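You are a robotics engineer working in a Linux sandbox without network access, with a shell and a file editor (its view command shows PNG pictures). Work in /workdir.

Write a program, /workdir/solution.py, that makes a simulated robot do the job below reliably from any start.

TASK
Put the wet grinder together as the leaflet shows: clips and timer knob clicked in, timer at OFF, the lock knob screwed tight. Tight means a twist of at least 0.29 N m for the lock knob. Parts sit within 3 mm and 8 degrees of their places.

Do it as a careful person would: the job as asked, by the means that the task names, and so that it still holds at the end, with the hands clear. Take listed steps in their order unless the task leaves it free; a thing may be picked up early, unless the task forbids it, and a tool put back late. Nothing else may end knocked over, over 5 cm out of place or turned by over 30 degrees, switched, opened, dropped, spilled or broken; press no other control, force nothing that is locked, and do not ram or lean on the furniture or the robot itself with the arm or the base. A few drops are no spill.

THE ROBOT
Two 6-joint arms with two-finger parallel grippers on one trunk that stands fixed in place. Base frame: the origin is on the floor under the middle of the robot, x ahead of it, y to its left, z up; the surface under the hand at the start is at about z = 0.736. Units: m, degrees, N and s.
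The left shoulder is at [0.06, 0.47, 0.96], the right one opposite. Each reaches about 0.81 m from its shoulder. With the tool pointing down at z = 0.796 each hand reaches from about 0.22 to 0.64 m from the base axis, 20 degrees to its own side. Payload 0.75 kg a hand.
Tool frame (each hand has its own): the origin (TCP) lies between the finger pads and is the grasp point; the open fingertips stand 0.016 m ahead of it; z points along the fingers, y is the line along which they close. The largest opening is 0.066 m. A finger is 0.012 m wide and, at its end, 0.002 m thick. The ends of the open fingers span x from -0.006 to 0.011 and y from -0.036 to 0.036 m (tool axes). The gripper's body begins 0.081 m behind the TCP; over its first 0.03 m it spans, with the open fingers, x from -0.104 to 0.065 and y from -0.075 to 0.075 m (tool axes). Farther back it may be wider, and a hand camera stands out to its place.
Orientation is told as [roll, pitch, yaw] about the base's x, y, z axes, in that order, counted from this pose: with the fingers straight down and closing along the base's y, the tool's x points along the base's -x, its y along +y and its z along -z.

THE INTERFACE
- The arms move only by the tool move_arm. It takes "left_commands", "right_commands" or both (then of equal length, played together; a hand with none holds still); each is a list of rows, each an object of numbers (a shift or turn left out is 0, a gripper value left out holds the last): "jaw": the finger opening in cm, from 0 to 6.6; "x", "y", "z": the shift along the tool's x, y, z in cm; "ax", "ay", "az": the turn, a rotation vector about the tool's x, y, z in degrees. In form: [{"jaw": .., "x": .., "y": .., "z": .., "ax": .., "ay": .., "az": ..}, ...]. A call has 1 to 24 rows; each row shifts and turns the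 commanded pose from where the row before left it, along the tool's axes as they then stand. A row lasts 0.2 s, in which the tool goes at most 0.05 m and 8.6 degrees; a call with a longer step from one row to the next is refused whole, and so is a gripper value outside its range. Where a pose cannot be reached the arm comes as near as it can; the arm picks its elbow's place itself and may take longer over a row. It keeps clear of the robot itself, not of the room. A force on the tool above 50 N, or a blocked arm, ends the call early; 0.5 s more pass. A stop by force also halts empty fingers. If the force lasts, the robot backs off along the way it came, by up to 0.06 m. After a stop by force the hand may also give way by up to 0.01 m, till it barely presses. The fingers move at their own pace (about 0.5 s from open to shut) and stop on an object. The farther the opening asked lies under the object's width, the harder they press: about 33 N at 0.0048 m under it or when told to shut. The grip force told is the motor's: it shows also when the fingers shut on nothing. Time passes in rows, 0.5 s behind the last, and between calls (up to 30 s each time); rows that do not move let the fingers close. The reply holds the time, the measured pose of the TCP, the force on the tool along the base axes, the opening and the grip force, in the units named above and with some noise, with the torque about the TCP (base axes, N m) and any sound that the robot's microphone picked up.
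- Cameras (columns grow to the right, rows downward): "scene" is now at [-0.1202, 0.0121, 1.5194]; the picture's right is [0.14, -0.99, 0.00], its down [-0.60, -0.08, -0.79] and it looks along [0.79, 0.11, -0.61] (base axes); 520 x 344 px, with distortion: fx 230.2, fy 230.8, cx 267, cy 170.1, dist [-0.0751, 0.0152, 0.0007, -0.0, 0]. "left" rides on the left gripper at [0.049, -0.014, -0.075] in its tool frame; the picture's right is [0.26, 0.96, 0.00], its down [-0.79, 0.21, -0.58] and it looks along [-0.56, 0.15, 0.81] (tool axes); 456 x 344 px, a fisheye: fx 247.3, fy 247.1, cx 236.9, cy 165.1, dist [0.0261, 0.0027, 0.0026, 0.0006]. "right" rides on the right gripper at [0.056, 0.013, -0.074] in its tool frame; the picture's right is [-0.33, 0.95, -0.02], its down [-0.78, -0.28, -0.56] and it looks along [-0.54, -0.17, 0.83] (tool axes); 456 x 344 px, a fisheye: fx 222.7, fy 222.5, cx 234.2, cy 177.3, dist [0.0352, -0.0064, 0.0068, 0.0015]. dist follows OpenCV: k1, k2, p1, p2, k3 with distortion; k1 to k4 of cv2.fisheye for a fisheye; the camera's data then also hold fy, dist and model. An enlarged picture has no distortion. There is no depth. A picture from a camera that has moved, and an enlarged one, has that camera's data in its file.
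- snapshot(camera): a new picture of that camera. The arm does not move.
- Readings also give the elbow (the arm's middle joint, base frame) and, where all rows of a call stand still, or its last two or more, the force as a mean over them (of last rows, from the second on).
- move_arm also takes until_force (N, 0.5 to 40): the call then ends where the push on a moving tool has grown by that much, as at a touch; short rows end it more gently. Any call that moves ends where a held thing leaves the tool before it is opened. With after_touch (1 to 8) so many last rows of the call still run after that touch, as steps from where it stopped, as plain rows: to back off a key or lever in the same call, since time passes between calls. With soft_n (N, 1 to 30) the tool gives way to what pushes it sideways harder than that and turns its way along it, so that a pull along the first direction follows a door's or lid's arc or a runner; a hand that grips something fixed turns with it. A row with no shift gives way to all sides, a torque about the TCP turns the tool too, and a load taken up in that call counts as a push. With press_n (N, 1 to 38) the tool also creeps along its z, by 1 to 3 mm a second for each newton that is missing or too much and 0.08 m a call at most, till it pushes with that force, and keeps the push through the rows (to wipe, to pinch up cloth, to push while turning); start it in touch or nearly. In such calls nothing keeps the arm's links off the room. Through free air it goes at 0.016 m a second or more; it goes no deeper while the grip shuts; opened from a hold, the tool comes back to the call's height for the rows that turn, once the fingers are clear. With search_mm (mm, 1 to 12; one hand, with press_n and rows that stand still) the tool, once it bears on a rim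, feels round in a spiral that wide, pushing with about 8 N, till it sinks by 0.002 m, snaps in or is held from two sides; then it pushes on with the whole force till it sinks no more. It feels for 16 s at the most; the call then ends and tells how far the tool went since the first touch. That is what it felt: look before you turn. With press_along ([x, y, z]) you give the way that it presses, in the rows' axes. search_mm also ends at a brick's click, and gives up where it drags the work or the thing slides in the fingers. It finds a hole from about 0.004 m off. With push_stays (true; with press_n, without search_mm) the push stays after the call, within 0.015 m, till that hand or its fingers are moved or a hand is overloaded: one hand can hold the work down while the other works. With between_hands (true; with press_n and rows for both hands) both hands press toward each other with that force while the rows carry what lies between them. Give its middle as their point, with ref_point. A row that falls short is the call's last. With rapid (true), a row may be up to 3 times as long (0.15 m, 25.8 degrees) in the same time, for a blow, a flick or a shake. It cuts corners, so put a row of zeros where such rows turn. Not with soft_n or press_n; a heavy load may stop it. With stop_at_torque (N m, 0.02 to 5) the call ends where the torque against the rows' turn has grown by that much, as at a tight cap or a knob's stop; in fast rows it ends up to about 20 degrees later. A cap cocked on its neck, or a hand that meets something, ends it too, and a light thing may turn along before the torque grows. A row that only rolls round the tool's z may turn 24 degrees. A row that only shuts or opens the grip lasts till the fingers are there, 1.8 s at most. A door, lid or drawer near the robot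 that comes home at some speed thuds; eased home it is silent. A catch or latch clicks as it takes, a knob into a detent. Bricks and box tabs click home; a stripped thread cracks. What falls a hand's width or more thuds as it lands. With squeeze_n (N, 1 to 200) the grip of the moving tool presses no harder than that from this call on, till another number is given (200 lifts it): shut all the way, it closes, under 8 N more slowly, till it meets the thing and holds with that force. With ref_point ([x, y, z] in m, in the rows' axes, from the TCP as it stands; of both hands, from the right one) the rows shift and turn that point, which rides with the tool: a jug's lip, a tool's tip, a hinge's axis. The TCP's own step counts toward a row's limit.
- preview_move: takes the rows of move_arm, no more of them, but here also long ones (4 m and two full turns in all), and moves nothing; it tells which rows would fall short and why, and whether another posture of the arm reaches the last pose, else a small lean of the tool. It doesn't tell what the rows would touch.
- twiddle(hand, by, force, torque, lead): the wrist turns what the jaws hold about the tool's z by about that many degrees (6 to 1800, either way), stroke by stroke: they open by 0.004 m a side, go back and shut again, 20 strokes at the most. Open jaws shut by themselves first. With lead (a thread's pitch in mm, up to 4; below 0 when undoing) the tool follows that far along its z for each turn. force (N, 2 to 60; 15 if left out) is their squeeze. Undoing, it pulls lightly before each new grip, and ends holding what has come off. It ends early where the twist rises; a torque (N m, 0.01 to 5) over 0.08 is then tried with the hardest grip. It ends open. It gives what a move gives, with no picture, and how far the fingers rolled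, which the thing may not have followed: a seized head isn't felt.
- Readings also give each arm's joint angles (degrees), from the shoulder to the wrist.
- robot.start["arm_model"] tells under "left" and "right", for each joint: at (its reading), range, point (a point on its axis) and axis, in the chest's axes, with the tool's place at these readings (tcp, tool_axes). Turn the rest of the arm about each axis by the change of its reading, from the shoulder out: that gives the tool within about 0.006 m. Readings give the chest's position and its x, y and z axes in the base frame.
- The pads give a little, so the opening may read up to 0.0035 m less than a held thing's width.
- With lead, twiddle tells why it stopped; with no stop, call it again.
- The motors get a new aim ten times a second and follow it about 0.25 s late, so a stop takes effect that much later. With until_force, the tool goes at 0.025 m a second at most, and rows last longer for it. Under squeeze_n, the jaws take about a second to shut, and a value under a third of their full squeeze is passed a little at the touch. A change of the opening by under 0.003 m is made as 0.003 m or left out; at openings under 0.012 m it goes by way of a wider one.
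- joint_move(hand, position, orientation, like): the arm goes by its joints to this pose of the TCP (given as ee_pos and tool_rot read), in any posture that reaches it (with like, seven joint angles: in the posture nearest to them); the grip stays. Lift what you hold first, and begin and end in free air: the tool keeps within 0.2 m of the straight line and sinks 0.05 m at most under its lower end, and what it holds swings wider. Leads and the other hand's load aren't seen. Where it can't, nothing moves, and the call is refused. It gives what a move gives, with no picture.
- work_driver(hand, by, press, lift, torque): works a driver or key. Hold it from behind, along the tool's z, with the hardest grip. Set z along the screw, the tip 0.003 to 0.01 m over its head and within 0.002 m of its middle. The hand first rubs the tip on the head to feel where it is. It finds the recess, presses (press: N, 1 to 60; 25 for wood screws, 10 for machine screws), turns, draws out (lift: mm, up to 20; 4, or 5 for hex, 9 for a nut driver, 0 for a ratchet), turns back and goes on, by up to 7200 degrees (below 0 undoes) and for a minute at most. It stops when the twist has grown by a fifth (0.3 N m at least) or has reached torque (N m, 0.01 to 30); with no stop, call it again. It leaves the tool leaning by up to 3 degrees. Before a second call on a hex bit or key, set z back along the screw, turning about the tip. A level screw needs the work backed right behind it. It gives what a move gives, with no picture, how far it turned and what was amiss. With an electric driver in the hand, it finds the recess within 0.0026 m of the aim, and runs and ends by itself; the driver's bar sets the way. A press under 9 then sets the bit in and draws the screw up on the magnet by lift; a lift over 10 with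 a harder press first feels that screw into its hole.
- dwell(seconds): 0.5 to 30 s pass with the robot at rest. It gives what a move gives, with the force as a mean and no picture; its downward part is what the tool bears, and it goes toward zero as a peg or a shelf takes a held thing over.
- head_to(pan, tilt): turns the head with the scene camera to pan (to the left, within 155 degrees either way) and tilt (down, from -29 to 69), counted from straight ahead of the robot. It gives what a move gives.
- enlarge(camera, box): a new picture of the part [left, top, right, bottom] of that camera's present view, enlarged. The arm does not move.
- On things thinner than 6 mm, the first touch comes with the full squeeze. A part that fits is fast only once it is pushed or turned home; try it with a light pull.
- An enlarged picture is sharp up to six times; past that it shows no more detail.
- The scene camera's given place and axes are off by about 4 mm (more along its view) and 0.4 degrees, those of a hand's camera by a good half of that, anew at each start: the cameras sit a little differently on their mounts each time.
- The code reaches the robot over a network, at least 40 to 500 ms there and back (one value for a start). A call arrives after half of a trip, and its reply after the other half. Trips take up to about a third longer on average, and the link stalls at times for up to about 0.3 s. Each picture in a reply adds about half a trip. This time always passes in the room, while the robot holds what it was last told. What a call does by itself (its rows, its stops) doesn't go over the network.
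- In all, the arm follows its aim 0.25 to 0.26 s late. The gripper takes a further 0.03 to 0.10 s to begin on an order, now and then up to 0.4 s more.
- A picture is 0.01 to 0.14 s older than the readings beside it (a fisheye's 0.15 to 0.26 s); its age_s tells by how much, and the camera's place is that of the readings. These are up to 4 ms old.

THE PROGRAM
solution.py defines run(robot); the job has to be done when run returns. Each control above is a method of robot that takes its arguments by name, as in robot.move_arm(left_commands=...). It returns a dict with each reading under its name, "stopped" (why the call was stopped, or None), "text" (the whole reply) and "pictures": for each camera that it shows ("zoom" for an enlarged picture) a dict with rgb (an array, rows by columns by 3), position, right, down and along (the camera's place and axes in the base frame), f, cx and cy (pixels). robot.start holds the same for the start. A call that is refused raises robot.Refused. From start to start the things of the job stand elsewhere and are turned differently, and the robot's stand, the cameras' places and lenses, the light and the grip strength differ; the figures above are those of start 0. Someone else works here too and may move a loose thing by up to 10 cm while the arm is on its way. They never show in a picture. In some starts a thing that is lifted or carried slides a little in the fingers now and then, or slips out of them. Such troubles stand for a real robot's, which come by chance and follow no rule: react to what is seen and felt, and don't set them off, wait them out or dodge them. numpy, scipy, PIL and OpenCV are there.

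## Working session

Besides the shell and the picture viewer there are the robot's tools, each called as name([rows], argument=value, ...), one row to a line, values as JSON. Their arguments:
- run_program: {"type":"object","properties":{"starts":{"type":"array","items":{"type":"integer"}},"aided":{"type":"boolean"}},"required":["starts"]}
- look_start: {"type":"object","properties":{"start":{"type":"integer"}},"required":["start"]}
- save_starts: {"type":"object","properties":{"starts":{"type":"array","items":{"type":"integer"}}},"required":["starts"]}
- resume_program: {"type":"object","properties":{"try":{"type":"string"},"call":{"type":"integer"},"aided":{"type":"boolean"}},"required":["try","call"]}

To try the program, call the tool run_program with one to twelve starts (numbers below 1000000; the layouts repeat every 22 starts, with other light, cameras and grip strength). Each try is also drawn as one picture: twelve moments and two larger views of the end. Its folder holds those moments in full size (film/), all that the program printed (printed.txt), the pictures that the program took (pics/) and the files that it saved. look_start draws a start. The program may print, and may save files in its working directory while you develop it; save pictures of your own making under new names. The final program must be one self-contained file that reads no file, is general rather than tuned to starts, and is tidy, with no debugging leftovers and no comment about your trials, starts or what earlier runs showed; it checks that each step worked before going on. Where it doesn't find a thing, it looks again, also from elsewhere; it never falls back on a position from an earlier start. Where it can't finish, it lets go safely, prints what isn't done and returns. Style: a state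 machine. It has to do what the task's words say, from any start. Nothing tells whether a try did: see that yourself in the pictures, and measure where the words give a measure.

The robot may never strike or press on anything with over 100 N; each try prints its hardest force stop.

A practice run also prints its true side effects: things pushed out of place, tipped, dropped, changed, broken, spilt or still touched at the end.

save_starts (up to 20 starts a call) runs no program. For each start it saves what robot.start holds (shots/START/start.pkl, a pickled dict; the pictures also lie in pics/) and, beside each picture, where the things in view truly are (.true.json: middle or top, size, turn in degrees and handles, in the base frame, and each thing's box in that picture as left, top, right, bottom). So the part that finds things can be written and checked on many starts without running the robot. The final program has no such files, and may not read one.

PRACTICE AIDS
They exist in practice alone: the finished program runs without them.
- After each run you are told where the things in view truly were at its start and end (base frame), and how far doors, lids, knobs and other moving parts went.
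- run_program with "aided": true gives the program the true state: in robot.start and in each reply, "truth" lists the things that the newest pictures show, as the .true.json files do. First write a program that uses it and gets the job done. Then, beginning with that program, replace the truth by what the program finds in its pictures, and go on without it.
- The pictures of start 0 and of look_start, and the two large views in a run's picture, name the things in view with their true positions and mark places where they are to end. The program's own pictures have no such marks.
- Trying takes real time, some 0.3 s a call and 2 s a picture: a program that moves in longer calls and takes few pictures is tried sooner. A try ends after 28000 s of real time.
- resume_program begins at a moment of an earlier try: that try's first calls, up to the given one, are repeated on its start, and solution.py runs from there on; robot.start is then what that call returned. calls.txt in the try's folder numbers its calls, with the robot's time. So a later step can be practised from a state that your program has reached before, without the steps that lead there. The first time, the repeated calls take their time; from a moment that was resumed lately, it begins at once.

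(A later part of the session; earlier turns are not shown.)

```bash
cd /workdir && sed -n '331,$p' src/70_job.py
```

```text
    # states: one part after the other

    def choose(self):
        """Decides what the next part of the leaflet needs."""
        self.rounds, self.stage = self.rounds + 1, self.choose
        if not self.todo or self.rounds > 3 * PATIENCE or self.setbacks > PATIENCE:
            return self.finish
        part = self.part
        if self.ear.snapped and (part.name == "clip" or part.seated()):
            return self.tick_off
        if not part.found:
            return self.find
        if part.seated() and not part.teeters() and self.presses < (5 if part.name == "clip" else 3):
            return {"clip": self.click, "timer knob": self.click, "lock knob": self.screw}.get(part.name, self.tick_off)
        if part.name == "sleeve" and abs(self.skew()) > 4 * DEG:
            self.spin = -self.skew()
            return self.turn_cradle
        taken = [other.seat.T for other in self.scene.named(part.name) if other.done]
        plans = []
        for T in part.sized(part.kind.seats):
            if not any(np.allclose(T, other, atol=0.01) for other in taken):
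                part.seat = Frame(T, self.scene.named(part.kind.on)[0])
                plans.append(self.planner.plan(part))
        self.plan = plan = min(plans, key=lambda plan: plan.cost)
        if plan.cost > 40 * (1 + self.setbacks):
            return self.examine
        part.seat, self.spin = plan.seat, plan.spin
        note("plan", part.name, plan.arm.side, plan.cost, 180 - tilt_of(plan.hand) / DEG, plan.stopover is not None, plan.spin / DEG)
        return self.turn_cradle if plan.spin else self.pick

    def look_round(self):
        """Looks from the head, with the hands out of the way, for all that is missing."""
        scene = self.scene
        self.use(None)
        scene.check_base()
        scene.search(scene.head, scene.overview(), scene.parts)
        return self.choose

    def find(self):
        """Looks for the missing part, first from the head and then from the hands."""
        scene, part = self.scene, self.part
        self.look_round()
        for k, target in enumerate(scene.hiding_places(part)):
            if part.found:
                break
            self.use(self.nearer(target))
            turn = 40 * ((k + self.setbacks) % 3 - 1)
            steep = part.handled and scene.in_drum(target)
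            if steep and self.peer(target, 0.25, turn / 2, 30, 150 * (-1) ** k) or self.peer(target, 0.32, turn, 10):
                view = scene.eyes[self.arm].whole()
                self.look(view=view)
                scene.search(scene.eyes[self.arm], view, [part])
        if not part.found:
            raise Trouble(f"the {part.name} is not to be seen")
        return self.choose

    def examine(self):
        """Takes closer looks at a part that seems to lie where no hand can take it well."""
        part = self.part
        self.use(self.nearer(part.at))
        seen = [self.scene.inspect(self.arm, part) for turn in (-40, 40) if self.peer(part.at, 0.22, turn, 15)]
        if self.setbacks % 2 or not all(seen):
            part.lose()
        raise Trouble(f"no good hold brings the {part.name} to its place")

    def turn_cradle(self):
        """Turns the cradle by its hub."""
        cradle = self.scene.cradle
        plan = self.planner.stroke(cradle, self.spin, self.arm)
        note("stroke", plan.arm.side, self.spin / DEG, plan.spin / DEG, 180 - tilt_of(plan.hand) / DEG)
        self.close_on(plan)
        arm = self.arm
        before = arm.hand.world
        arm.push(self.swing(plan.over(0), plan.spin + np.sign(plan.spin) * DEG), 0)
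        cradle.T = cradle.T @ pose(R=rot_z(yaw_of(arm.hand.world @ inverse(before))))
        arm.set_jaw(plan.width + PICK_GAP)
        self.rise()
        self.jolt()
        self.look(cradle)
        note("turned", self.skew() / DEG)
        return self.choose

    def pick(self):
        plan, part = self.plan, self.part
        self.planner.failed.append(plan)
        self.close_on(plan)
        self.planner.failed.remove(plan)
        arm = self.arm
        planned = part.seen_from(arm.hand) @ plan.grip
        slid = pose((apply(planned, FINGERTIP) - FINGERTIP) * [1, 0, 1], rot_y(difference(planned, np.eye(4))[4]))
        self.belief.put(arm.grip, arm.hand, pose(FINGERTIP), spread((1, 0.4, 1), 1.5))
        self.belief.put(part, arm.grip, slid @ pose(-FINGERTIP) @ inverse(plan.grip), spread(0, 0))
        arm.held, arm.spent = part, part.name == "stone"
        too_far = part.name == "cover" and not part.handled and arm.q[1] > FAR_OUT + 5 * DEG
        part.handled, part.lost_at_seat, part.last_seen = True, False, []
        plan.hand, self.presses, self.retries, self.stage = arm.hand.world, 0, 0, self.carry
        if self.ear.snapped:  # it is fast already and needs only to be turned
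            self.bearing = plan.hand
            return self.insert
        if too_far:
            return self.draw_near
        self.rise(free=arm.load < LIGHT)
        self.check_held()
        return self.carry

    def draw_near(self):
        """Draws a part that is too far out for the shoulder to lift it nearer, where it is taken anew."""
        table = self.scene.table
        self.arm.trace(self.planner.skimming(self.arm), free=False)
        self.let_go(Frame(self.part.seen_from(table), table))
        return self.choose

    def carry(self):
        arm, part = self.arm, self.part
        if self.plan.stopover is not None:
            return self.set_aside
        self.bearing = self.planner.placing(arm, part.seat.world, part.entry + 7 * MM)
        if self.bearing is None:
            return self.put_back
        if arm.spent and arm.joints(self.bearing)[1] < arm.q[1] - 3 * DEG:
            arm.spent = False
            return self.carry
        if part.name == "lock knob":
            _, self.bearing, self.spin = self.planner.arc(arm, self.bearing, part.seat.at, -np.pi)
        goal = arm.above(self.bearing, self.planner.rise(part))
        goal = arm.leaning(arm.tip(goal), 1.5 * DEG * arm.load) @ goal
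        self.travel(arm.spared(goal) if arm.spent else goal)
        return self.align

    def set_aside(self):
        """Lays the part down where it can be taken in a better hold or by the other hand."""
        arm, scene, where = self.arm, self.scene, self.plan.stopover
        self.bearing = self.planner.placing(arm, where, HOVER)
        if self.bearing is None:
            return self.put_back
        self.travel(arm.above(self.bearing, 20 * MM))
        self.look_at_held()
        arm.push(arm.line(shifted(self.placing(where), -1.5 * MM * UP), 6 * MM), -UP)
        support = scene.base if where[2, 3] > scene.base.at[2] + 0.06 else scene.table
        mistaken = self.stage == self.put_back and self.rounds > 2
        self.let_go(Frame(inverse(support.world) @ where, support))
        if mistaken and self.part.found:
            self.part.lose()
        return self.choose

    def align(self):
        """Brings the held part exactly over its seat."""
        arm, part, self.stage = self.arm, self.part, self.align
        self.belief.loosen(self.scene.base, spread((0.3, 0.3, 0.1), (0, 0, 0.2)))
        if part.shape.reach > 0.12:
            self.scene.check_base()
        for _ in range(4):
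            if not self.look_at_held() or self.planner.placing(arm, part.seat.world, 0) is None:
                return self.put_back
            if self.planner.placing(arm, part.seat.world, 0, self.bearing) is None:
                self.stage = self.carry
                raise Trouble(f"the {part.name} has turned in the fingers")
            goal = arm.above(self.placing(self.destination()), part.entry + 7 * MM)
            twist = difference(goal, arm.hand.world)
            note("align", twist / spread(1, 1), difference(self.arm.grip.T, pose(FINGERTIP)) / spread(1, 1))
            if (np.abs(twist) < spread((4, 4, 12), 4.5)).all():
                break
            self.correct(arm.spared(goal))
        self.settle(goal, (1 + 0.5 * arm.load) * MM)
        return self.start_thread if part.name == "lock knob" else self.insert

    def insert(self):
        """Lowers the part into its seat. One that is well on its way and nearly there may slide the rest by itself."""
        arm, part = self.arm, self.part
        goal, long = self.placing(self.destination()), part.entry > 40 * MM
        short = stop_short(arm, goal, arm.width + RELEASE_GAP, self.scene.obstacles(part), part.kind.slack)[1]
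        bites = [bite * MM for bite in ((26, 50) if long else (11,)) if part.entry > 1.8 * bite * MM]
        begun = all(self.lower(arm.above(goal, part.entry - bite), min(0.4 * bite, 14 * MM), 4 * MM) for bite in bites)
        down = begun and self.lower(shifted(goal, short * UP), 4 * MM, (5 + 4 * long) * MM)
        if not (down or begun and self.miss(goal)[2] < min(part.entry - 14 * MM, 0.05 + arm.load)):
            arm.push(arm.line(arm.spared(arm.above(goal, part.entry + 7 * MM)), 6 * MM), 0)
            self.catches += self.skittish()
            if self.catches % 3:
                self.jolt()
                return self.align
            raise Trouble(f"the {part.name} does not go into its place")
        if part.name == "timer knob":
            self.press(goal)
        elif part.name == "clip":
            self.snug(goal)
        return self.release

    def start_thread(self):
        """Sets the lock knob on the shaft and gives it a first turn, in which it finds the thread."""
        arm, part = self.arm, self.part
        goal = shifted(self.placing(self.destination()), (part.entry - 3 * MM) * UP)
        arm.push(arm.line(goal, 4 * MM), -4 * UP)
        arm.push(self.swing(goal, self.spin), -3 * UP)
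        self.jolt()
        self.look_at_held()
        note("thread", part.offset(part.seat) / spread(1, 1))
        if part.offset(part.seat)[2] > part.entry - 2.2 * MM:
            self.rise(15 * MM)
            raise Trouble("the lock knob does not find the thread")
        return self.release

    def release(self):
        part = self.part
        if self.skittish() and not self.ear.snapped:
            self.jolt()
            if self.look_at_held() and np.linalg.norm(part.offset(part.seat)[:2]) > 6 * MM:
                self.rise(part.entry + 7 * MM, free=False)
                raise Trouble(f"the cradle has turned away from the {part.name}")
        self.let_go(part.seat)
        note("seated", part.name, part.found, part.offset(part.seat) / spread(1, 1))
        return self.choose

    def click(self):
        """Presses a clip or the timer knob home with the shut fingertips."""
        part = self.part
        unsteady = part.name == "clip" and not self.scene.helper
        if unsteady and self.presses:
            return self.steady_cradle
        plan = self.planner.pressing(part, self.arm)
        if plan.spin:
            self.spin = plan.spin
            return self.turn_cradle
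        self.use(plan.arm)
        self.presses += 1
        if self.scene.helper:
            self.travel(plan.over(HOVER), jaw=0.04)
            self.belief.loosen(part, spread((0.5, 0.5, 3), 1))
            self.look(part, part.seat.parent)
        self.touch(plan.over(0))
        self.press(plan.over(-3 * MM), 32 if unsteady else 46)
        self.rise(jaw=0.04, jaw_row=2, free=False)
        self.jolt()
        self.belief.loosen(part, spread(1, 1))
        if not (self.look(part, part.seat.parent) or self.ear.snapped):
            part.lose()
        note("clicked", self.ear.snapped, part.found, part.offset(part.seat) / spread(1, 1))
        self.dismiss_helper()
        return self.choose

    def steady_cradle(self):
        """Under a stiff clip the cradle tips, and the axle takes the push. So the other hand holds the far stone down."""
        scene, clip = self.scene, self.part
        stone = max(scene.named("stone"), key=lambda stone: np.linalg.norm(stone.at - clip.at))
        arm = self.nearer(stone.at) if self.presses == 1 else self.arms[self.presses % 2]
        self.spin = arm.sign * np.pi / 2 - heading_of(stone.at - scene.base.at)
        if abs(self.spin) > 15 * DEG:
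            return self.turn_cradle
        self.use(arm)
        self.travel(arm.above(self.planner.steadying(arm, stone), HOVER), jaw=0)
        self.look(scene.cradle)
        self.touch(self.planner.steadying(arm, stone))
        arm.push(np.array([arm.q] * 3), np.outer([12, 21, 29], -UP))
        self.jolt()
        scene.helper, self.arm = arm, None
        return self.click

    def screw(self):
        """Turns the lock knob, stroke by stroke, till it is down on the washer and the twist has risen.

        The fingers act as a slipping clutch: they squeeze only as hard as that twist needs, which spares the thread.
        The last strokes are short, since slipping fingers creep off the knob.
        """
        part, squeeze = self.part, 18 + 4 * self.setbacks
        plan = self.planner.stroke(part, -150 * DEG, self.arm)
        idle = [0.08 + 0.37 * np.sin(tilt_of(plan.hand))]  # twists that the joints' friction alone shows
        arm, end, twist = plan.arm, plan.turned(plan.spin), 0.0
        for stroke in range(int(12 * 2 * np.pi / abs(plan.spin))):
            angle = max(plan.spin, -DEG * (40 if twist > 0.12 else 75 if part.offset(part.seat)[2] < MM else 360))
            start = end.turned(-angle)
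            if stroke:
                back = yaw_of(start.over(0) @ inverse(arm.hand.world))
                arm.follow(self.swing(start.turned(-back).over(0), back))
            (self.grasp if stroke else self.close_on)(start, squeeze)
            arm.push(self.swing(start.over(0), angle), -3 * UP * (stroke < 2))
            twist = arm.torque[2] - np.median(idle)
            if twist > 0.12:
                squeeze = min(1.3 * squeeze, FULL_SQUEEZE)
            else:
                idle.append(arm.torque[2])
            arm.push(np.array([arm.q] * 3), 0, jaw=plan.width + PICK_GAP, jaw_row=1)
            self.jolt()
            self.belief.loosen(part, spread((0, 0, 1), 0))
            if not self.look(part):
                raise Trouble("the lock knob is not on the shaft")
            note("screw", angle / DEG, twist, np.median(idle), squeeze, part.offset(part.seat)[2] / MM)
            margin = 1.4 if self.setbacks < 3 and squeeze < FULL_SQUEEZE else 1.1
            if twist > margin * TIGHT and part.offset(part.seat)[2] < 1.5 * MM:
                return self.tick_off
        raise Trouble("the lock knob does not get tight")

    def tick_off(self):
        part = self.todo.pop(0)
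        part.done, part.found, self.ear.snapped = True, True, False
        offset = part.offset(part.seat) * [1, 1, 0, 0, 0, 1] * part.seated()
        self.belief.put(part, part.seat.parent, nudged(part.seat.T, offset), spread((0.5, 0.5, 0.3), (0.3, 0.3, 1)))
        self.setbacks = self.rounds = self.presses = self.catches = 0
        if part is self.scene.drum:
            self.scene.named("sleeve")[0].found = False  # easily mistaken, and the drum may have hidden the true one
            return self.look_round
        return self.verify if part is self.scene.parts[-1] else self.choose

    def verify(self):
        """With the hands away, looks whether the loose cover has stayed on."""
        scene, cover = self.scene, self.scene.named("cover")[0]
        self.use(None)
        scene.check_base()
        if scene.in_seat(cover, scene.head):
            return self.finish
        cover.done = False
        cover.lose()
        self.todo.append(cover)
        raise Trouble("the cover has come off")

    # states: after a setback, and at the end

    def recover(self):
        arm = self.arm
        if arm and arm.held:
            self.check_held()
            arm.spent = arm.load > LIGHT
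            self.scene.check_base()
            self.jolt()
            self.retries += 1
            if self.retries in (2, 4) and arm.q[1] > FAR_OUT and self.stage != self.align:
                return self.draw_near
            return self.stage if self.retries < 3 + 2 * arm.load and self.setbacks < PATIENCE else self.put_back
        if arm:
            arm.set_jaw(min(arm.width + RELEASE_GAP, WIDEST))
        self.dismiss_helper()
        self.use(None)
        if self.scene.base.found:
            self.scene.check_base()
        return self.stage

    def put_back(self):
        """Sets the held part down on a free place, or else where it was taken."""
        arm, part, table, self.stage = self.arm, self.part, self.scene.table, self.put_back
        self.planner.failed.append(self.plan)
        self.plan.stopover = self.planner.resting_place(arm)
        if self.plan.stopover is not None:
            return self.set_aside
        self.travel(arm.above(self.plan.hand, 20 * MM))
        arm.push(arm.line(self.plan.hand, 5 * MM), -UP)
        self.let_go(Frame(part.seen_from(table), table))
        return self.choose

    def give_up(self):
        """Lowers what is still held onto whatever is under it and opens the fingers."""
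        arm = self.arm
        if arm and arm.held:
            points, obstacles = apply(arm.held.world, arm.held.cloud()), self.scene.obstacles(arm.held)
            drop = next(z for z in np.arange(0, 1, 2 * MM) if distances(points - z * UP, obstacles, 2 * MM).min() < MM)
            arm.push(arm.line(shifted(arm.hand.world, -drop * UP), 8 * MM), 0)
            arm.held = None
            arm.set_jaw(arm.width + RELEASE_GAP)
        return self.finish

    def finish(self):
        self.dismiss_helper()
        self.use(None)


def run(robot):
    Job(robot).run()
```

```bash
cd /workdir && cat src/60_planner.py
```

```text
# ---------------------------------------------------------------- planning holds and ways

PICK_GAP, RELEASE_GAP = 14 * MM, 7 * MM  # how much wider than a part the fingers open
HOVER = 35 * MM
ANY = (-np.inf, np.inf)
LEDGE = [pose(R=rot_z(a * DEG)) @ place(-133, 0, BASE_TOP + 27.9) for a in (-24, -12, 0, 12)]  # for a stone, beside the drum


def distances(points, obstacles, limit):
    low, high = (f(points.reshape(-1, 3), axis=0) for f in (np.min, np.max))
    near = [body for body in obstacles
            if np.linalg.norm(body.middle - np.clip(body.middle, low, high)) < 1.1 * body.shape.reach + limit]
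    return np.min([np.full(points.shape[:-1], limit)] + [body.distance(points, limit) for body in near], axis=0)


def strain(arm, poses, care, shoulder=ANY):
    """How awkward hand poses are for an arm whose shoulder should stay in a range; infinite where it does not reach them.

    The more care a heavy load or a fine fit needs, the more a stretched elbow counts.
    """
    q = arm.joints(poses)
    _, _, elbow, roll, pitch, spin = np.moveaxis(np.abs(q) / DEG, -1, 0)
    cost = ((0.12 + care) * (np.maximum(56 - elbow, 0) / 10) ** 2 + (np.maximum(47 - elbow, 0) / 9) ** 2
            + 0.2 * (roll / 70) ** 2 + 0.2 * (np.maximum(28 - pitch, 0) / 8) ** 2 + 0.25 * (spin / 140) ** 4)
    cost = cost + np.minimum(0.6 * np.abs(q[..., 1] - np.clip(q[..., 1], *shoulder)) / DEG, 5)
    return np.where(leeway(q) > 1.5 * DEG, cost, np.inf)


def crowding(arm, T, opening, obstacles, most=5 * MM, every=1):
    """How tight it is around the hand in a pose; infinite where it does not fit."""
    points, need = (values[::every] for values in arm.cloud(min(opening, WIDEST)))
    gaps = distances(apply(T, points), obstacles, 2 * most)
    for shaft in [apply(inverse(T), body.point(SHAFT)) for body in obstacles if body.name == "base"]:
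        gaps, need = np.r_[gaps, arm.palm.shape.distance(shaft).min() - 3 * MM], np.r_[need, most]
    room = min((gaps / np.minimum(need, most)).min(), gaps.min() / MM)
    return 1.5 * (2 - room) ** 3 + 100 * max(0.7 - room, 0) ** 2 if gaps.min() > -0.5 * most else np.inf


def stop_short(arm, T, opening, obstacles, slack, berth=5 * MM, every=1):
    """The cost of the lack of room around a pose, and how far over it, up to a slack, the hand best stops."""
    best = (np.inf, 0.0)
    for height in np.arange(slack, -MM, -5 * MM):
        cost = crowding(arm, shifted(T, height * UP), opening, obstacles, berth, every)
        best = min(best, (cost + 400 * height, height))
        if cost >= best[0]:
            break
    return best


class Options:
    """The poses in which a hand can hold a part that stands somewhere, by hold and by like turn of the part.

    Each of the helps is a cost, a spin of the cradle and a motion that brings the hand where the arm reaches better.
    """
    slack = 0.0  # how much higher the hand may stay where room is short

    def __init__(self, arm, part, where, grips, widths, extra, rise, obstacles, helps=(), shoulder=ANY):
        care = part.mass
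        if part.name == "clip" and np.allclose(where, part.seat.world):
            care, where, obstacles = 1.0, part.goal, [body for body in obstacles if body.name != "stone"]
        self.arm, self.widths, self.obstacles, self.berth = arm, widths, obstacles, part.kind.berth
        self.poses = (where @ part.sized(part.kind.alike))[None] @ grips[:, None]
        slant = self.poses[..., 2, 1]
        self.cost = np.where((self.poses[..., 2, 2] < 0.05) & (np.abs(slant) < 0.6), extra[:, None] + (slant / 0.3) ** 2, np.inf)
        fair = np.isfinite(self.cost)
        helps = [(0, 0, np.eye(4)), *helps]
        costs = [cost + sum(strain(arm, pose(z * UP) @ motion @ self.poses[fair], care, shoulder) for z in (0, rise))
                 for cost, _, motion in helps]
        self.spins = np.zeros(fair.shape)
        self.spins[fair] = np.array([spin for _, spin, _ in helps])[np.argmin(costs, axis=0)]
        self.cost[fair] += np.min(costs, axis=0)
        self.crowding, self.checks = np.zeros(fair.shape), np.zeros(fair.shape, int)

    def spin(self, hold):
        return self.spins[hold, self.cost[hold].argmin()]

    def best(self, hold=None):
        """The cost, the hold and the pose of the best option; the room is checked only as far as is needed."""
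        while True:
            h = self.cost.min(1).argmin() if hold is None else hold
            index = h, self.cost[h].argmin()
            if self.checks[index] == 2 or np.isinf(self.cost[index]):
                return self.cost[index], h, self.poses[index]
            every = 1 if self.checks[index] else 11
            cost = stop_short(self.arm, self.poses[index], self.widths[h], self.obstacles, self.slack, self.berth, every)[0]
            self.cost[index] += cost - self.crowding[index]
            self.crowding[index], self.checks[index] = cost, self.checks[index] + 1

    def favour(self, other, weight):
        """Prefers, for each hold, the poses in which the wrist stands as in the other's best."""
        best = other.poses[range(len(other.cost)), other.cost.argmin(1)]
        self.cost += weight * ((self.arm.joints(self.poses) - self.arm.joints(best[:, None]))[..., [3, 5]] ** 2).sum(-1)

    def shun(self, hands):
        """Makes the poses dearer in which the hand is turned as in one of these."""
        for hand in hands:
            self.cost += 2 * ((self.poses[..., :3, :3] * hand[:3, :3]).sum((-1, -2)) > 1 + 2 * np.cos(20 * DEG))

    def by_hold(self):
        return np.array([self.best(h)[0] for h in range(len(self.cost))])


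class Plan:
    """Which arm takes a part in which hold, where it sets it down on the way, and how far the cradle is spun for it."""

    def __init__(self, cost, arm, part, hold, hand, stopover=None, spin=0.0):
        self.cost, self.arm, self.part, self.stopover, self.spin = cost, arm, part, stopover, spin
        self.width = part.kind.holds[hold].width * part.scale
        self.seat, self.hand, self.grip = part.seat, hand, inverse(part.world) @ hand

    def over(self, height):
        """The hand's pose at a height over its hold on the part as that now stands."""
        return self.arm.above(self.part.world @ self.grip, height)

    def turned(self, angle):
        """The same plan with the hand farther round the part's axis."""
        plan = copy.copy(self)
        plan.grip = pose(R=rot_z(angle)) @ self.grip
        plan.hand = self.part.world @ plan.grip
        return plan


class Planner:
    def __init__(self, scene):
        self.scene = scene
        self.uneven = []  # places on the boards where nothing should be set down
        self.failed = []  # plans that did not work out
        self.fouling = {}  # by arm and kind: how near the hand comes to the part itself in each hold

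    def rise(self, part):
        """How high over its seat a part is free to move sideways."""
        bottom = apply(part.seat.world, part.cloud())[:, 2].min()
        rim = self.scene.drum.point(self.scene.drum.shape.top * UP)[2] if "cradle" in (part.name, part.kind.on) else 0
        return max(part.entry, rim - bottom) + 10 * MM

    def options(self, arm, part, where, gap, rise, extra, helps=(), shoulder=ANY):
        grips = self.grips(part, part.kind.holds)
        widths = [hold.width * part.scale + gap for hold in part.kind.holds]
        if (arm, part.kind) not in self.fouling:
            self.fouling[arm, part.kind] = np.array([crowding(arm, part.world @ T, width - gap + PICK_GAP, [part], 2.5 * MM)
                                                     for T, width in zip(grips, widths)])
        return Options(arm, part, where, grips, widths, extra + self.fouling[arm, part.kind], rise,
                       self.scene.obstacles(part), helps, shoulder)

    @staticmethod
    def shoulder_ranges(arm, part, point):
        """The shoulder's angles for taking a part at a point and for setting it down. It may not lift a stone far out."""
        if part.name != "stone":
            return ANY, ANY
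        angle = np.clip(arm.joints(tool_pose(point, heading_of(point - arm.root[:3, 3]), 22 * DEG))[1], 28 * DEG, 47 * DEG)
        return (-np.inf, angle), (angle, np.inf)

    @staticmethod
    def grips(part, holds):
        grips = part.sized([hold.T for hold in holds])
        grips[:, :3, 3] += (part.scale - 1) * grips[:, :3, :3] @ FINGERTIP
        return grips

    def spins(self, part):
        angles = np.arange(-180, 180, 15) * DEG if part.kind.on == "cradle" else []
        return [(1 + 0.5 * abs(angle), angle, about(self.scene.base.at, rot_z(angle))) for angle in angles]

    def plan(self, part):
        """The easiest way to bring a part to its seat."""
        arms, own = self.scene.arms, np.array([hold.cost for hold in part.kind.holds])
        if part.mass > HEAVY:
            arms = [min(arms, key=lambda arm: np.linalg.norm(part.at - arm.shoulder.at))]
        take, seat, lower, plans = {}, {}, {}, []
        for arm in arms:
            higher, lower[arm] = self.shoulder_ranges(arm, part, part.at)
            take[arm] = self.options(arm, part, part.world, PICK_GAP, HOVER, 0 * own, [(3, 0, arm.leaning(part.at, 12 * DEG))], higher)
            take[arm].shun([plan.hand for plan in self.failed if plan.arm is arm and plan.part is part])
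            options = self.options(arm, part, part.seat.world, RELEASE_GAP, part.entry + 7 * MM, own, self.spins(part), lower[arm])
            options.slack = part.kind.slack
            seat[arm] = options.by_hold()
            take[arm].favour(options, 0.4 * (part.mass > HEAVY))
            costs = take[arm].by_hold() + seat[arm]
            h = costs.argmin()
            plans.append(Plan(costs[h], arm, part, *take[arm].best(h)[1:], spin=options.spin(h)))
        best, detour = min(plans, key=lambda plan: plan.cost), 5.0
        if best.cost > detour + min(costs.min() for costs in seat.values()):
            legs = []
            for where in self.stopovers(part):
                down = [self.options(arm, part, where, RELEASE_GAP, HOVER, take[arm].cost.min(1) + detour, (), lower[arm])
                        for arm in arms if np.isfinite(take[arm].cost).any()]
                up = [self.options(arm, part, where, PICK_GAP, HOVER, seat[arm], (), self.shoulder_ranges(arm, part, where[:3, 3])[0])
                      for arm in arms if np.isfinite(seat[arm]).any()]
                legs += [(a.cost.min() + b.cost.min(), a, b, where) for a in down for b in up
                         if a.cost.min() + b.cost.min() < best.cost]
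            for bound, down, up, where in sorted(legs, key=lambda leg: leg[0]):
                if bound > best.cost - 0.5:
                    break
                if down.cost.min() + up.best()[0] < best.cost and down.best()[0] + up.best()[0] < best.cost:
                    best = Plan(down.best()[0] + up.best()[0], down.arm, part, *take[down.arm].best(down.best()[1])[1:], where)
        return best

    def stopovers(self, part):
        """Free places on the boards, the base and the fitted cover where a part can lie for a new hold."""
        scene, base = self.scene, self.scene.base
        radius = np.linalg.norm(part.shape.half[:2])
        top = base.shape.solids[0].corners
        middle, half = (top.max(0) + top.min(0)) / 2, np.ptp(top, axis=0) / 2 - radius - 6 * MM
        rim = [middle + half * (x, y, 0) for s in (-1, 1) for t in np.linspace(-0.85, 0.85, 7) for x, y in ((s, t), (t, s))]
        rim += list(0.06 * Round.spokes(1, 0.7))
        spots = scene.ground(np.vstack([base.point(rim), GRID[::3, ::3].reshape(-1, 3)]), part)
        foot = radius * (0.65 if part.name == "stone" else 1) + 4 * MM
        around = scene.ground(spots[:, None] + foot * Round.spokes(1, 0.7), part, -3 * MM)
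        free = distances(spots + 8 * MM * UP, scene.known(part, base), 0.1) > radius + 8 * MM
        free &= (np.ptp(around[..., 2], axis=1) < MM) & (spots[:, 2] > scene.table.at[2] + MM)
        for point in self.uneven + [base.at, scene.drum.at]:
            free &= np.linalg.norm((spots - point)[:, :2], axis=1) > radius + 0.07
        free &= np.linalg.norm(spots - base.point(MM * np.array(STUB)), axis=1) > radius + 8 * MM
        free |= (around[..., 2] > base.point(0.17 * UP)[2]).all(1)
        far = np.max([np.linalg.norm((spots - arm.root[:3, 3])[:, :2], axis=1) for arm in scene.arms], axis=0)
        on_base = np.arange(len(spots)) < len(rim)
        chosen, free = list(np.flatnonzero(free & on_base)), free & ~on_base
        for _ in range(16):
            if free.any():
                chosen.append(np.where(free, far, np.inf).argmin())
                free &= np.linalg.norm(spots - spots[chosen[-1]], axis=1) > 0.03
        rest = part.kind.rests[1 if part.name == "clip" else 0]
        ledge = [T for T in base.world @ base.sized(LEDGE) if distances(T[:3, 3], scene.known(part, base, scene.drum), 0.1) > radius]
        return ledge * (part.name == "stone") + [part.resting(spots[k], rot_z(yaw * DEG) @ rest)
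                                                 for k in chosen for yaw in np.arange(0, part.kind.period(rest), 20)]

    def settings(self, arm, where, rise):
        """The options for setting down the held part as it now lies in the hand."""
        return Options(arm, arm.held, where, arm.hand.seen_from(arm.held)[None], [arm.width + RELEASE_GAP], np.zeros(1),
                       rise, self.scene.obstacles(arm.held), [(4, 0, arm.leaning(where[:3, 3], 4 * DEG))],
                       (arm.q[1], np.inf) if arm.spent else ANY)

    def placing(self, arm, where, rise, like=None):
        """The best pose of the hand, or the one like a given pose, for setting down the held part at a place, if there is one."""
        options = self.settings(arm, where, rise)
        options.slack = arm.held.kind.slack
        if like is not None:
            likeness = (options.poses[..., :3, :3] * like[:3, :3]).sum((-1, -2))
            options.cost[likeness < likeness.max()] = np.inf
        cost, _, T = options.best()
        return T if cost < np.inf else None

    def resting_place(self, arm):
        """The free place where the held part is most easily set down, if there is one."""
        places = [(self.settings(arm, where, HOVER), where) for where in self.stopovers(arm.held)]
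        best = (np.inf, None)
        for options, where in sorted(places, key=lambda place: place[0].cost.min()):
            if options.cost.min() < best[0] and options.best()[0] < best[0]:
                best = (options.best()[0], where)
        return best[1]

    def pressing(self, part, busy):
        """The plan for pressing on a part with the shut fingertips."""
        presses, plans = CLIP_PRESSES if part.name == "clip" else KNOB_PRESSES, []
        helps = [(0.4 * cost, spin, motion) for cost, spin, motion in self.spins(part) if not self.scene.helper]
        for arm in (arm for arm in self.scene.arms if arm is not self.scene.helper):
            extra = np.array([press.cost for press in presses]) + 0.5 * (arm is not busy)
            options = Options(arm, part, part.world, self.grips(part, presses), 0 * extra, extra, 10 * MM,
                              self.scene.obstacles(part), helps)
            cost, h, T = options.best()
            plans.append(Plan(cost, arm, part, 0, T, spin=options.spin(h)))
        return self.cheapest(plans, f"no hand can press the {part.name}")

    def steadying(self, arm, stone):
        """The pose in which shut fingertips rest on a stone's outer end, leaning away from the other hand."""
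        outward = unit((stone.at - self.scene.cradle.at) * FLAT)
        R = rotation(25 * DEG * np.cross(UP, outward)) @ rot_z(heading_of(outward) - arm.sign * np.pi / 2) @ FINGERS_DOWN
        return pose(stone.at + stone.scale * (14 * outward + 28 * UP) * MM - R @ FINGERTIP, R)

    @staticmethod
    def cheapest(plans, complaint):
        best = min(plans, key=lambda plan: plan.cost)
        if np.isinf(best.cost):
            raise Trouble(complaint)
        return best

    # drawing things nearer

    def base_shift(self, worth):
        """The straight shift that brings the base nearest to the arms, clear of all else, if it gains enough reach."""
        scene, base = self.scene, self.scene.base
        foot = base.shape.solids[1]
        outline = foot.surface(0.02)
        outline = outline[(outline[:, 2] < 2 * MM) & (foot.distance(outline + 0.02 * UP) > -MM)]
        outline = base.point(np.vstack([outline + z * UP for z in (-0.04, 0.005, 0.015, 0.04)]))
        shifts = np.array([(x, y, 0) for x in np.arange(0, -0.2, -0.005) for y in np.arange(-0.08, 0.081, 0.005)])
        length, moved = np.linalg.norm(shifts, axis=1), outline + shifts[:, None]
        overhang = (np.polyval(scene.front, moved[..., 1]) - moved[..., 0]).max(1)
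        left, right = (np.linalg.norm((base.at + shifts - arm.root[:3, 3])[:, :2], axis=1) for arm in scene.arms)
        cost = (np.maximum(right, 0.53) + 1.5 * np.maximum(right, 0.6) + 0.4 * np.maximum(left, 0.53)
                + np.maximum(left, 0.6) + 3 * np.maximum(left, 0.62) + 0.1 * length + 1.2 * np.maximum(overhang, 0))
        free = (overhang < 40 * MM) & (moved[..., 0].min(1) > 0.205) & (cost < cost[length.argmin()] - worth) & (length > 9 * MM)
        needs = [(other, other.distance(outline, (3 if other in scene.boards else 8) * MM).min() - MM)
                 for other in scene.boards + scene.known(base)]
        for shift in shifts[free][np.argsort(cost[free])]:
            if all(other.distance(outline + share * shift, 8 * MM).min() > need
                   for share in np.linspace(1, 0, 12) for other, need in needs):
                return shift
        return None

    def pulling(self, shift, busy):
        """The plan for taking the base by its shaft so as to shift it, if an arm reaches."""
        base, plans = self.scene.base, []
        for arm in self.scene.arms:
            own = np.array([hold.cost for hold in base.kind.holds]) + 0.3 * (arm is not busy)
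            options = self.options(arm, base, base.world, 2 * PICK_GAP, HOVER, own)
            options.cost += 4 * (1 - (options.poses[..., :3, 1] @ unit(shift)) ** 2)
            options.cost += 2 * (arm.joints(options.poses)[..., 5] / (100 * DEG)) ** 4
            cost, h, T = options.best()
            plans += [Plan(cost, arm, base, h, T)] * int(cost < np.inf)
        return min(plans, key=lambda plan: plan.cost, default=None)

    @staticmethod
    def towing(arm, step):
        """Postures that draw the fingertips along a step.

        The hand swings round them, so that waist and wrist do the work and shoulder and elbow stand still.
        """
        T, shoulder, postures = arm.hand.world, arm.shoulder.at * FLAT, []
        tip, wrist = apply(T, np.array([FINGERTIP, -WRIST * UP])) * FLAT
        reach, hand = np.linalg.norm(wrist - shoulder), np.linalg.norm(wrist - tip)
        side = np.sign(np.cross(shoulder - tip, wrist - tip)[2])
        for share in eased(int(np.linalg.norm(step) / (4 * MM)) + 3):
            inward = shoulder - tip - share * step
            cos = (inward @ inward + hand ** 2 - reach ** 2) / (2 * np.linalg.norm(inward) * hand)
            turn = heading_of(inward) + side * np.arccos(np.clip(cos, -1, 1)) - heading_of(wrist - tip)
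            q = arm.joints(shifted(about(tip, rot_z(turn)) @ T, share * step))
            if not -0.35 < cos < 1 or leeway(q) < 0:
                break
            postures.append(np.r_[q[0], arm.q[1:3], q[3:]])
        return np.array(postures)

    def skimming(self, arm):
        """Postures in which the elbow raises the held part a little, it is towed nearer as far as there is room, and set down."""
        part, obstacles, bend = arm.held, self.scene.obstacles(arm.held), np.eye(6)[2] * DEG
        points = np.vstack([apply(part.seen_from(arm.hand), part.cloud()), arm.cloud(arm.width)[0][::3]])

        def room(q):
            return distances(apply(arm.pose_at(q), points), obstacles, 10 * MM).min()

        way = [arm.q - bend, arm.q - 2.5 * bend]
        for q in self.towing(arm, 0.1 * unit((arm.shoulder.at - part.at) * FLAT)):
            if room(q - 2.5 * bend) < 5 * MM:
                break
            way.append(q - 2.5 * bend)
        while room(way[-1]) > 0 and leeway(way[-1]) > -3 * DEG:
            way.append(way[-1] + 0.4 * bend)
        return np.array(way)

    # turning things on the shaft

    @staticmethod
    def arc(arm, T, hub, angle):
        """How a hand that holds something as in T best turns it about the vertical: a cost, where it starts, how far it gets."""
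        step = np.copysign(5 * DEG, angle)
        ring = np.array([about(hub, rot_z(k * step)) for k in range(144)]) @ T
        costs = strain(arm, ring, 0)
        costs[1:][np.abs(np.diff(arm.joints(ring), axis=0)).max(1) > 15 * DEG] = np.inf
        for count in range(min(int(angle / step) + 1, 60), 0, -1):
            worst = np.lib.stride_tricks.sliding_window_view(costs, count + 1).max(1)
            if worst.min() < 0.75:
                return worst.min(), ring[worst.argmin()], step * min(angle / step, count)
        return np.inf, T, 0.0

    def stroke(self, part, angle, busy):
        """The plan for taking a part that sits on the shaft so as to turn it by as much of an angle as can be."""
        plans = []
        for arm in self.scene.arms:
            options = self.options(arm, part, part.world, PICK_GAP, 0, np.array([hold.cost for hold in part.kind.holds]))
            for h in np.unique(options.poses[:, 0, 2, 0].round(1), return_index=True)[1]:
                cost, T, spin = self.arc(arm, options.poses[h, 0], part.at, angle)
                cost += part.kind.holds[h].cost + 0.5 * (arm is not busy) + 2 * abs(angle) / max(abs(spin), DEG)
                cost += crowding(arm, T, options.widths[h], self.scene.obstacles()) + strain(arm, shifted(T, HOVER * UP), 0)
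                plans.append(Plan(cost, arm, part, h, T, spin=spin))
        return self.cheapest(plans, f"no hand can turn the {part.name}")

    # ways through free air

    @staticmethod
    def ladder(arm, q, ceiling):
        """Postures that raise the hand step by step, drawing it in where the arm does not reach."""
        rungs, T = [q], arm.pose_at(q)
        while T[2, 3] < ceiling:
            T = arm.above(T, 15 * MM)
            for _ in range(12):
                q = arm.joints(T)
                if q[4] >= min(18 * DEG, rungs[0][4]) and abs(q[3] - rungs[-1][3]) < 15 * DEG:
                    break
                T = pose(T[:3, 3], arm.pose_at(np.r_[q[:3], rungs[-1][3:]])[:3, :3])
            if leeway(q) < -2 * DEG:
                break
            rungs.append(q)
        return np.array(rungs)

    @staticmethod
    def paced(corners, pace):
        """Postures, one for each row, along a line of postures, with a rest at its peak for the shoulder to get there."""
        corners = np.vstack([np.linspace(a, b, int(np.abs(b - a).max() / 0.1) + 2)[:-1]
                             for a, b in zip(corners, corners[1:])] + [corners[-1:]])
        poses = [forward(q)[0] for q in corners]
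        steps = np.array([difference(b, a) for a, b in zip(poses, poses[1:])])
        rows = np.max([np.linalg.norm(steps[:, :3], axis=1) / 0.042, np.linalg.norm(steps[:, 3:], axis=1) / (7.8 * DEG),
                       np.abs(np.diff(corners, axis=0)).max(1) / (14 * DEG)], axis=0) / pace
        way = np.r_[0, np.cumsum(rows + 1e-6)]
        peak = (corners[:, 1] + corners[:, 2] / 2).argmin()
        stations = np.sort(np.r_[eased(int(way[-1]) + 3) * way[-1], [way[peak]] * 4 * int(0.01 < way[peak] < way[-1] - 0.01)])
        return np.array([np.interp(stations, way, joint) for joint in corners.T]).T

    def route(self, arm, goal, jaw, lift):
        """Postures that raise the hand by at least the lift and lead it, with what it holds, over everything to a pose."""
        widths = np.linspace(arm.width, min(jaw, WIDEST), int(abs(jaw - arm.width) / 0.025 + 1.8))
        points, obstacles = np.vstack([arm.cloud(width)[0][::3] for width in widths]), self.scene.obstacles(arm.held)
        if arm.held:
            points = np.vstack([points, apply(arm.held.seen_from(arm.hand), arm.held.cloud())])
        if leeway(arm.joints(goal)) < -2 * DEG:
            raise Trouble(f"the {arm.side} arm does not reach that far")
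        ladders = [self.ladder(arm, q, self.scene.table.at[2] + 0.36) for q in (arm.q, arm.joints(goal))]
        heights = [np.array([arm.pose_at(q)[2, 3] for q in ladder]) for ladder in ladders]
        best = (-np.inf, 0, 0)
        for level in np.arange(min(h[0] for h in heights), max(h[-1] for h in heights) + 0.02, 0.02):
            i, j = (min((h < max(level, h[0] + least)).sum(), len(h) - 1) for h, least in zip(heights, (lift, 0)))
            corners = self.crossing(arm, ladders[0][i], ladders[1][j])
            way = np.vstack([np.linspace(a, b, int(np.abs((b - a) * [3, 3, 2, 1, 1, 0.5]).max() / 0.1) + 2)
                             for a, b in zip(corners, corners[1:])])
            need = (30 if len(corners) > 2 and arm.load < LIGHT else 17 + 1.5 * arm.load) * MM  # a quick, stretched arm sinks
            room = min(distances(apply(arm.pose_at(self.levelled(arm, q, goal)), points), obstacles, need).min() for q in way)
            best = max(best, (room - need - 0.01 * level, i, j))
            if room >= min(need, 0.1 * np.abs(corners[-1] - corners[0]).max() - 2 * MM):
                break
        _, i, j = best
        corners = np.vstack([ladders[0][:i], self.crossing(arm, ladders[0][i], ladders[1][j]), ladders[1][:j][::-1]])
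        return np.array([self.levelled(arm, q, goal) for q in self.paced(corners, 0.55 if arm.load > LIGHT else 1.0)])

    @staticmethod
    def crossing(arm, a, b):
        """The corners of the way between two postures.

        Where it is stretched, the arm first goes up in shoulder and elbow, then down in both.
        """
        if min(a[2], b[2]) > arm.stretched - 3 * DEG * (arm.load < LIGHT):
            return np.array([a, b])
        foot = a + (b - a) * np.clip((a[2] - arm.stretched) / (a[2] - b[2] + 1e-9), 0, 1)
        start, end = (foot, b) if b[2] < a[2] else (a, foot)
        top = (end if b[2] < a[2] else start).copy()
        top[1:3] = np.minimum(start, end)[1:3] - 0.6 * DEG * (arm.load > LIGHT and not arm.spent)
        top[4] = min(top[4] + ((end if b[2] < a[2] else start) - top).sum(), HIGHEST[4])
        return np.array([a, start, top, end, b])

    @staticmethod
    def levelled(arm, q, goal):
        """The posture with the wrist set so that the hand leans as much as at its goal and a heavy load stays level."""
        if arm.load < HEAVY:
            return q
        T = arm.pose_at(q)
        upright = rotation(np.cross(T[:3, :3] @ goal[2, :3], UP))
        return np.r_[q[:3], arm.joints(about(apply(T, -WRIST * UP), upright) @ T)[3:]]
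```

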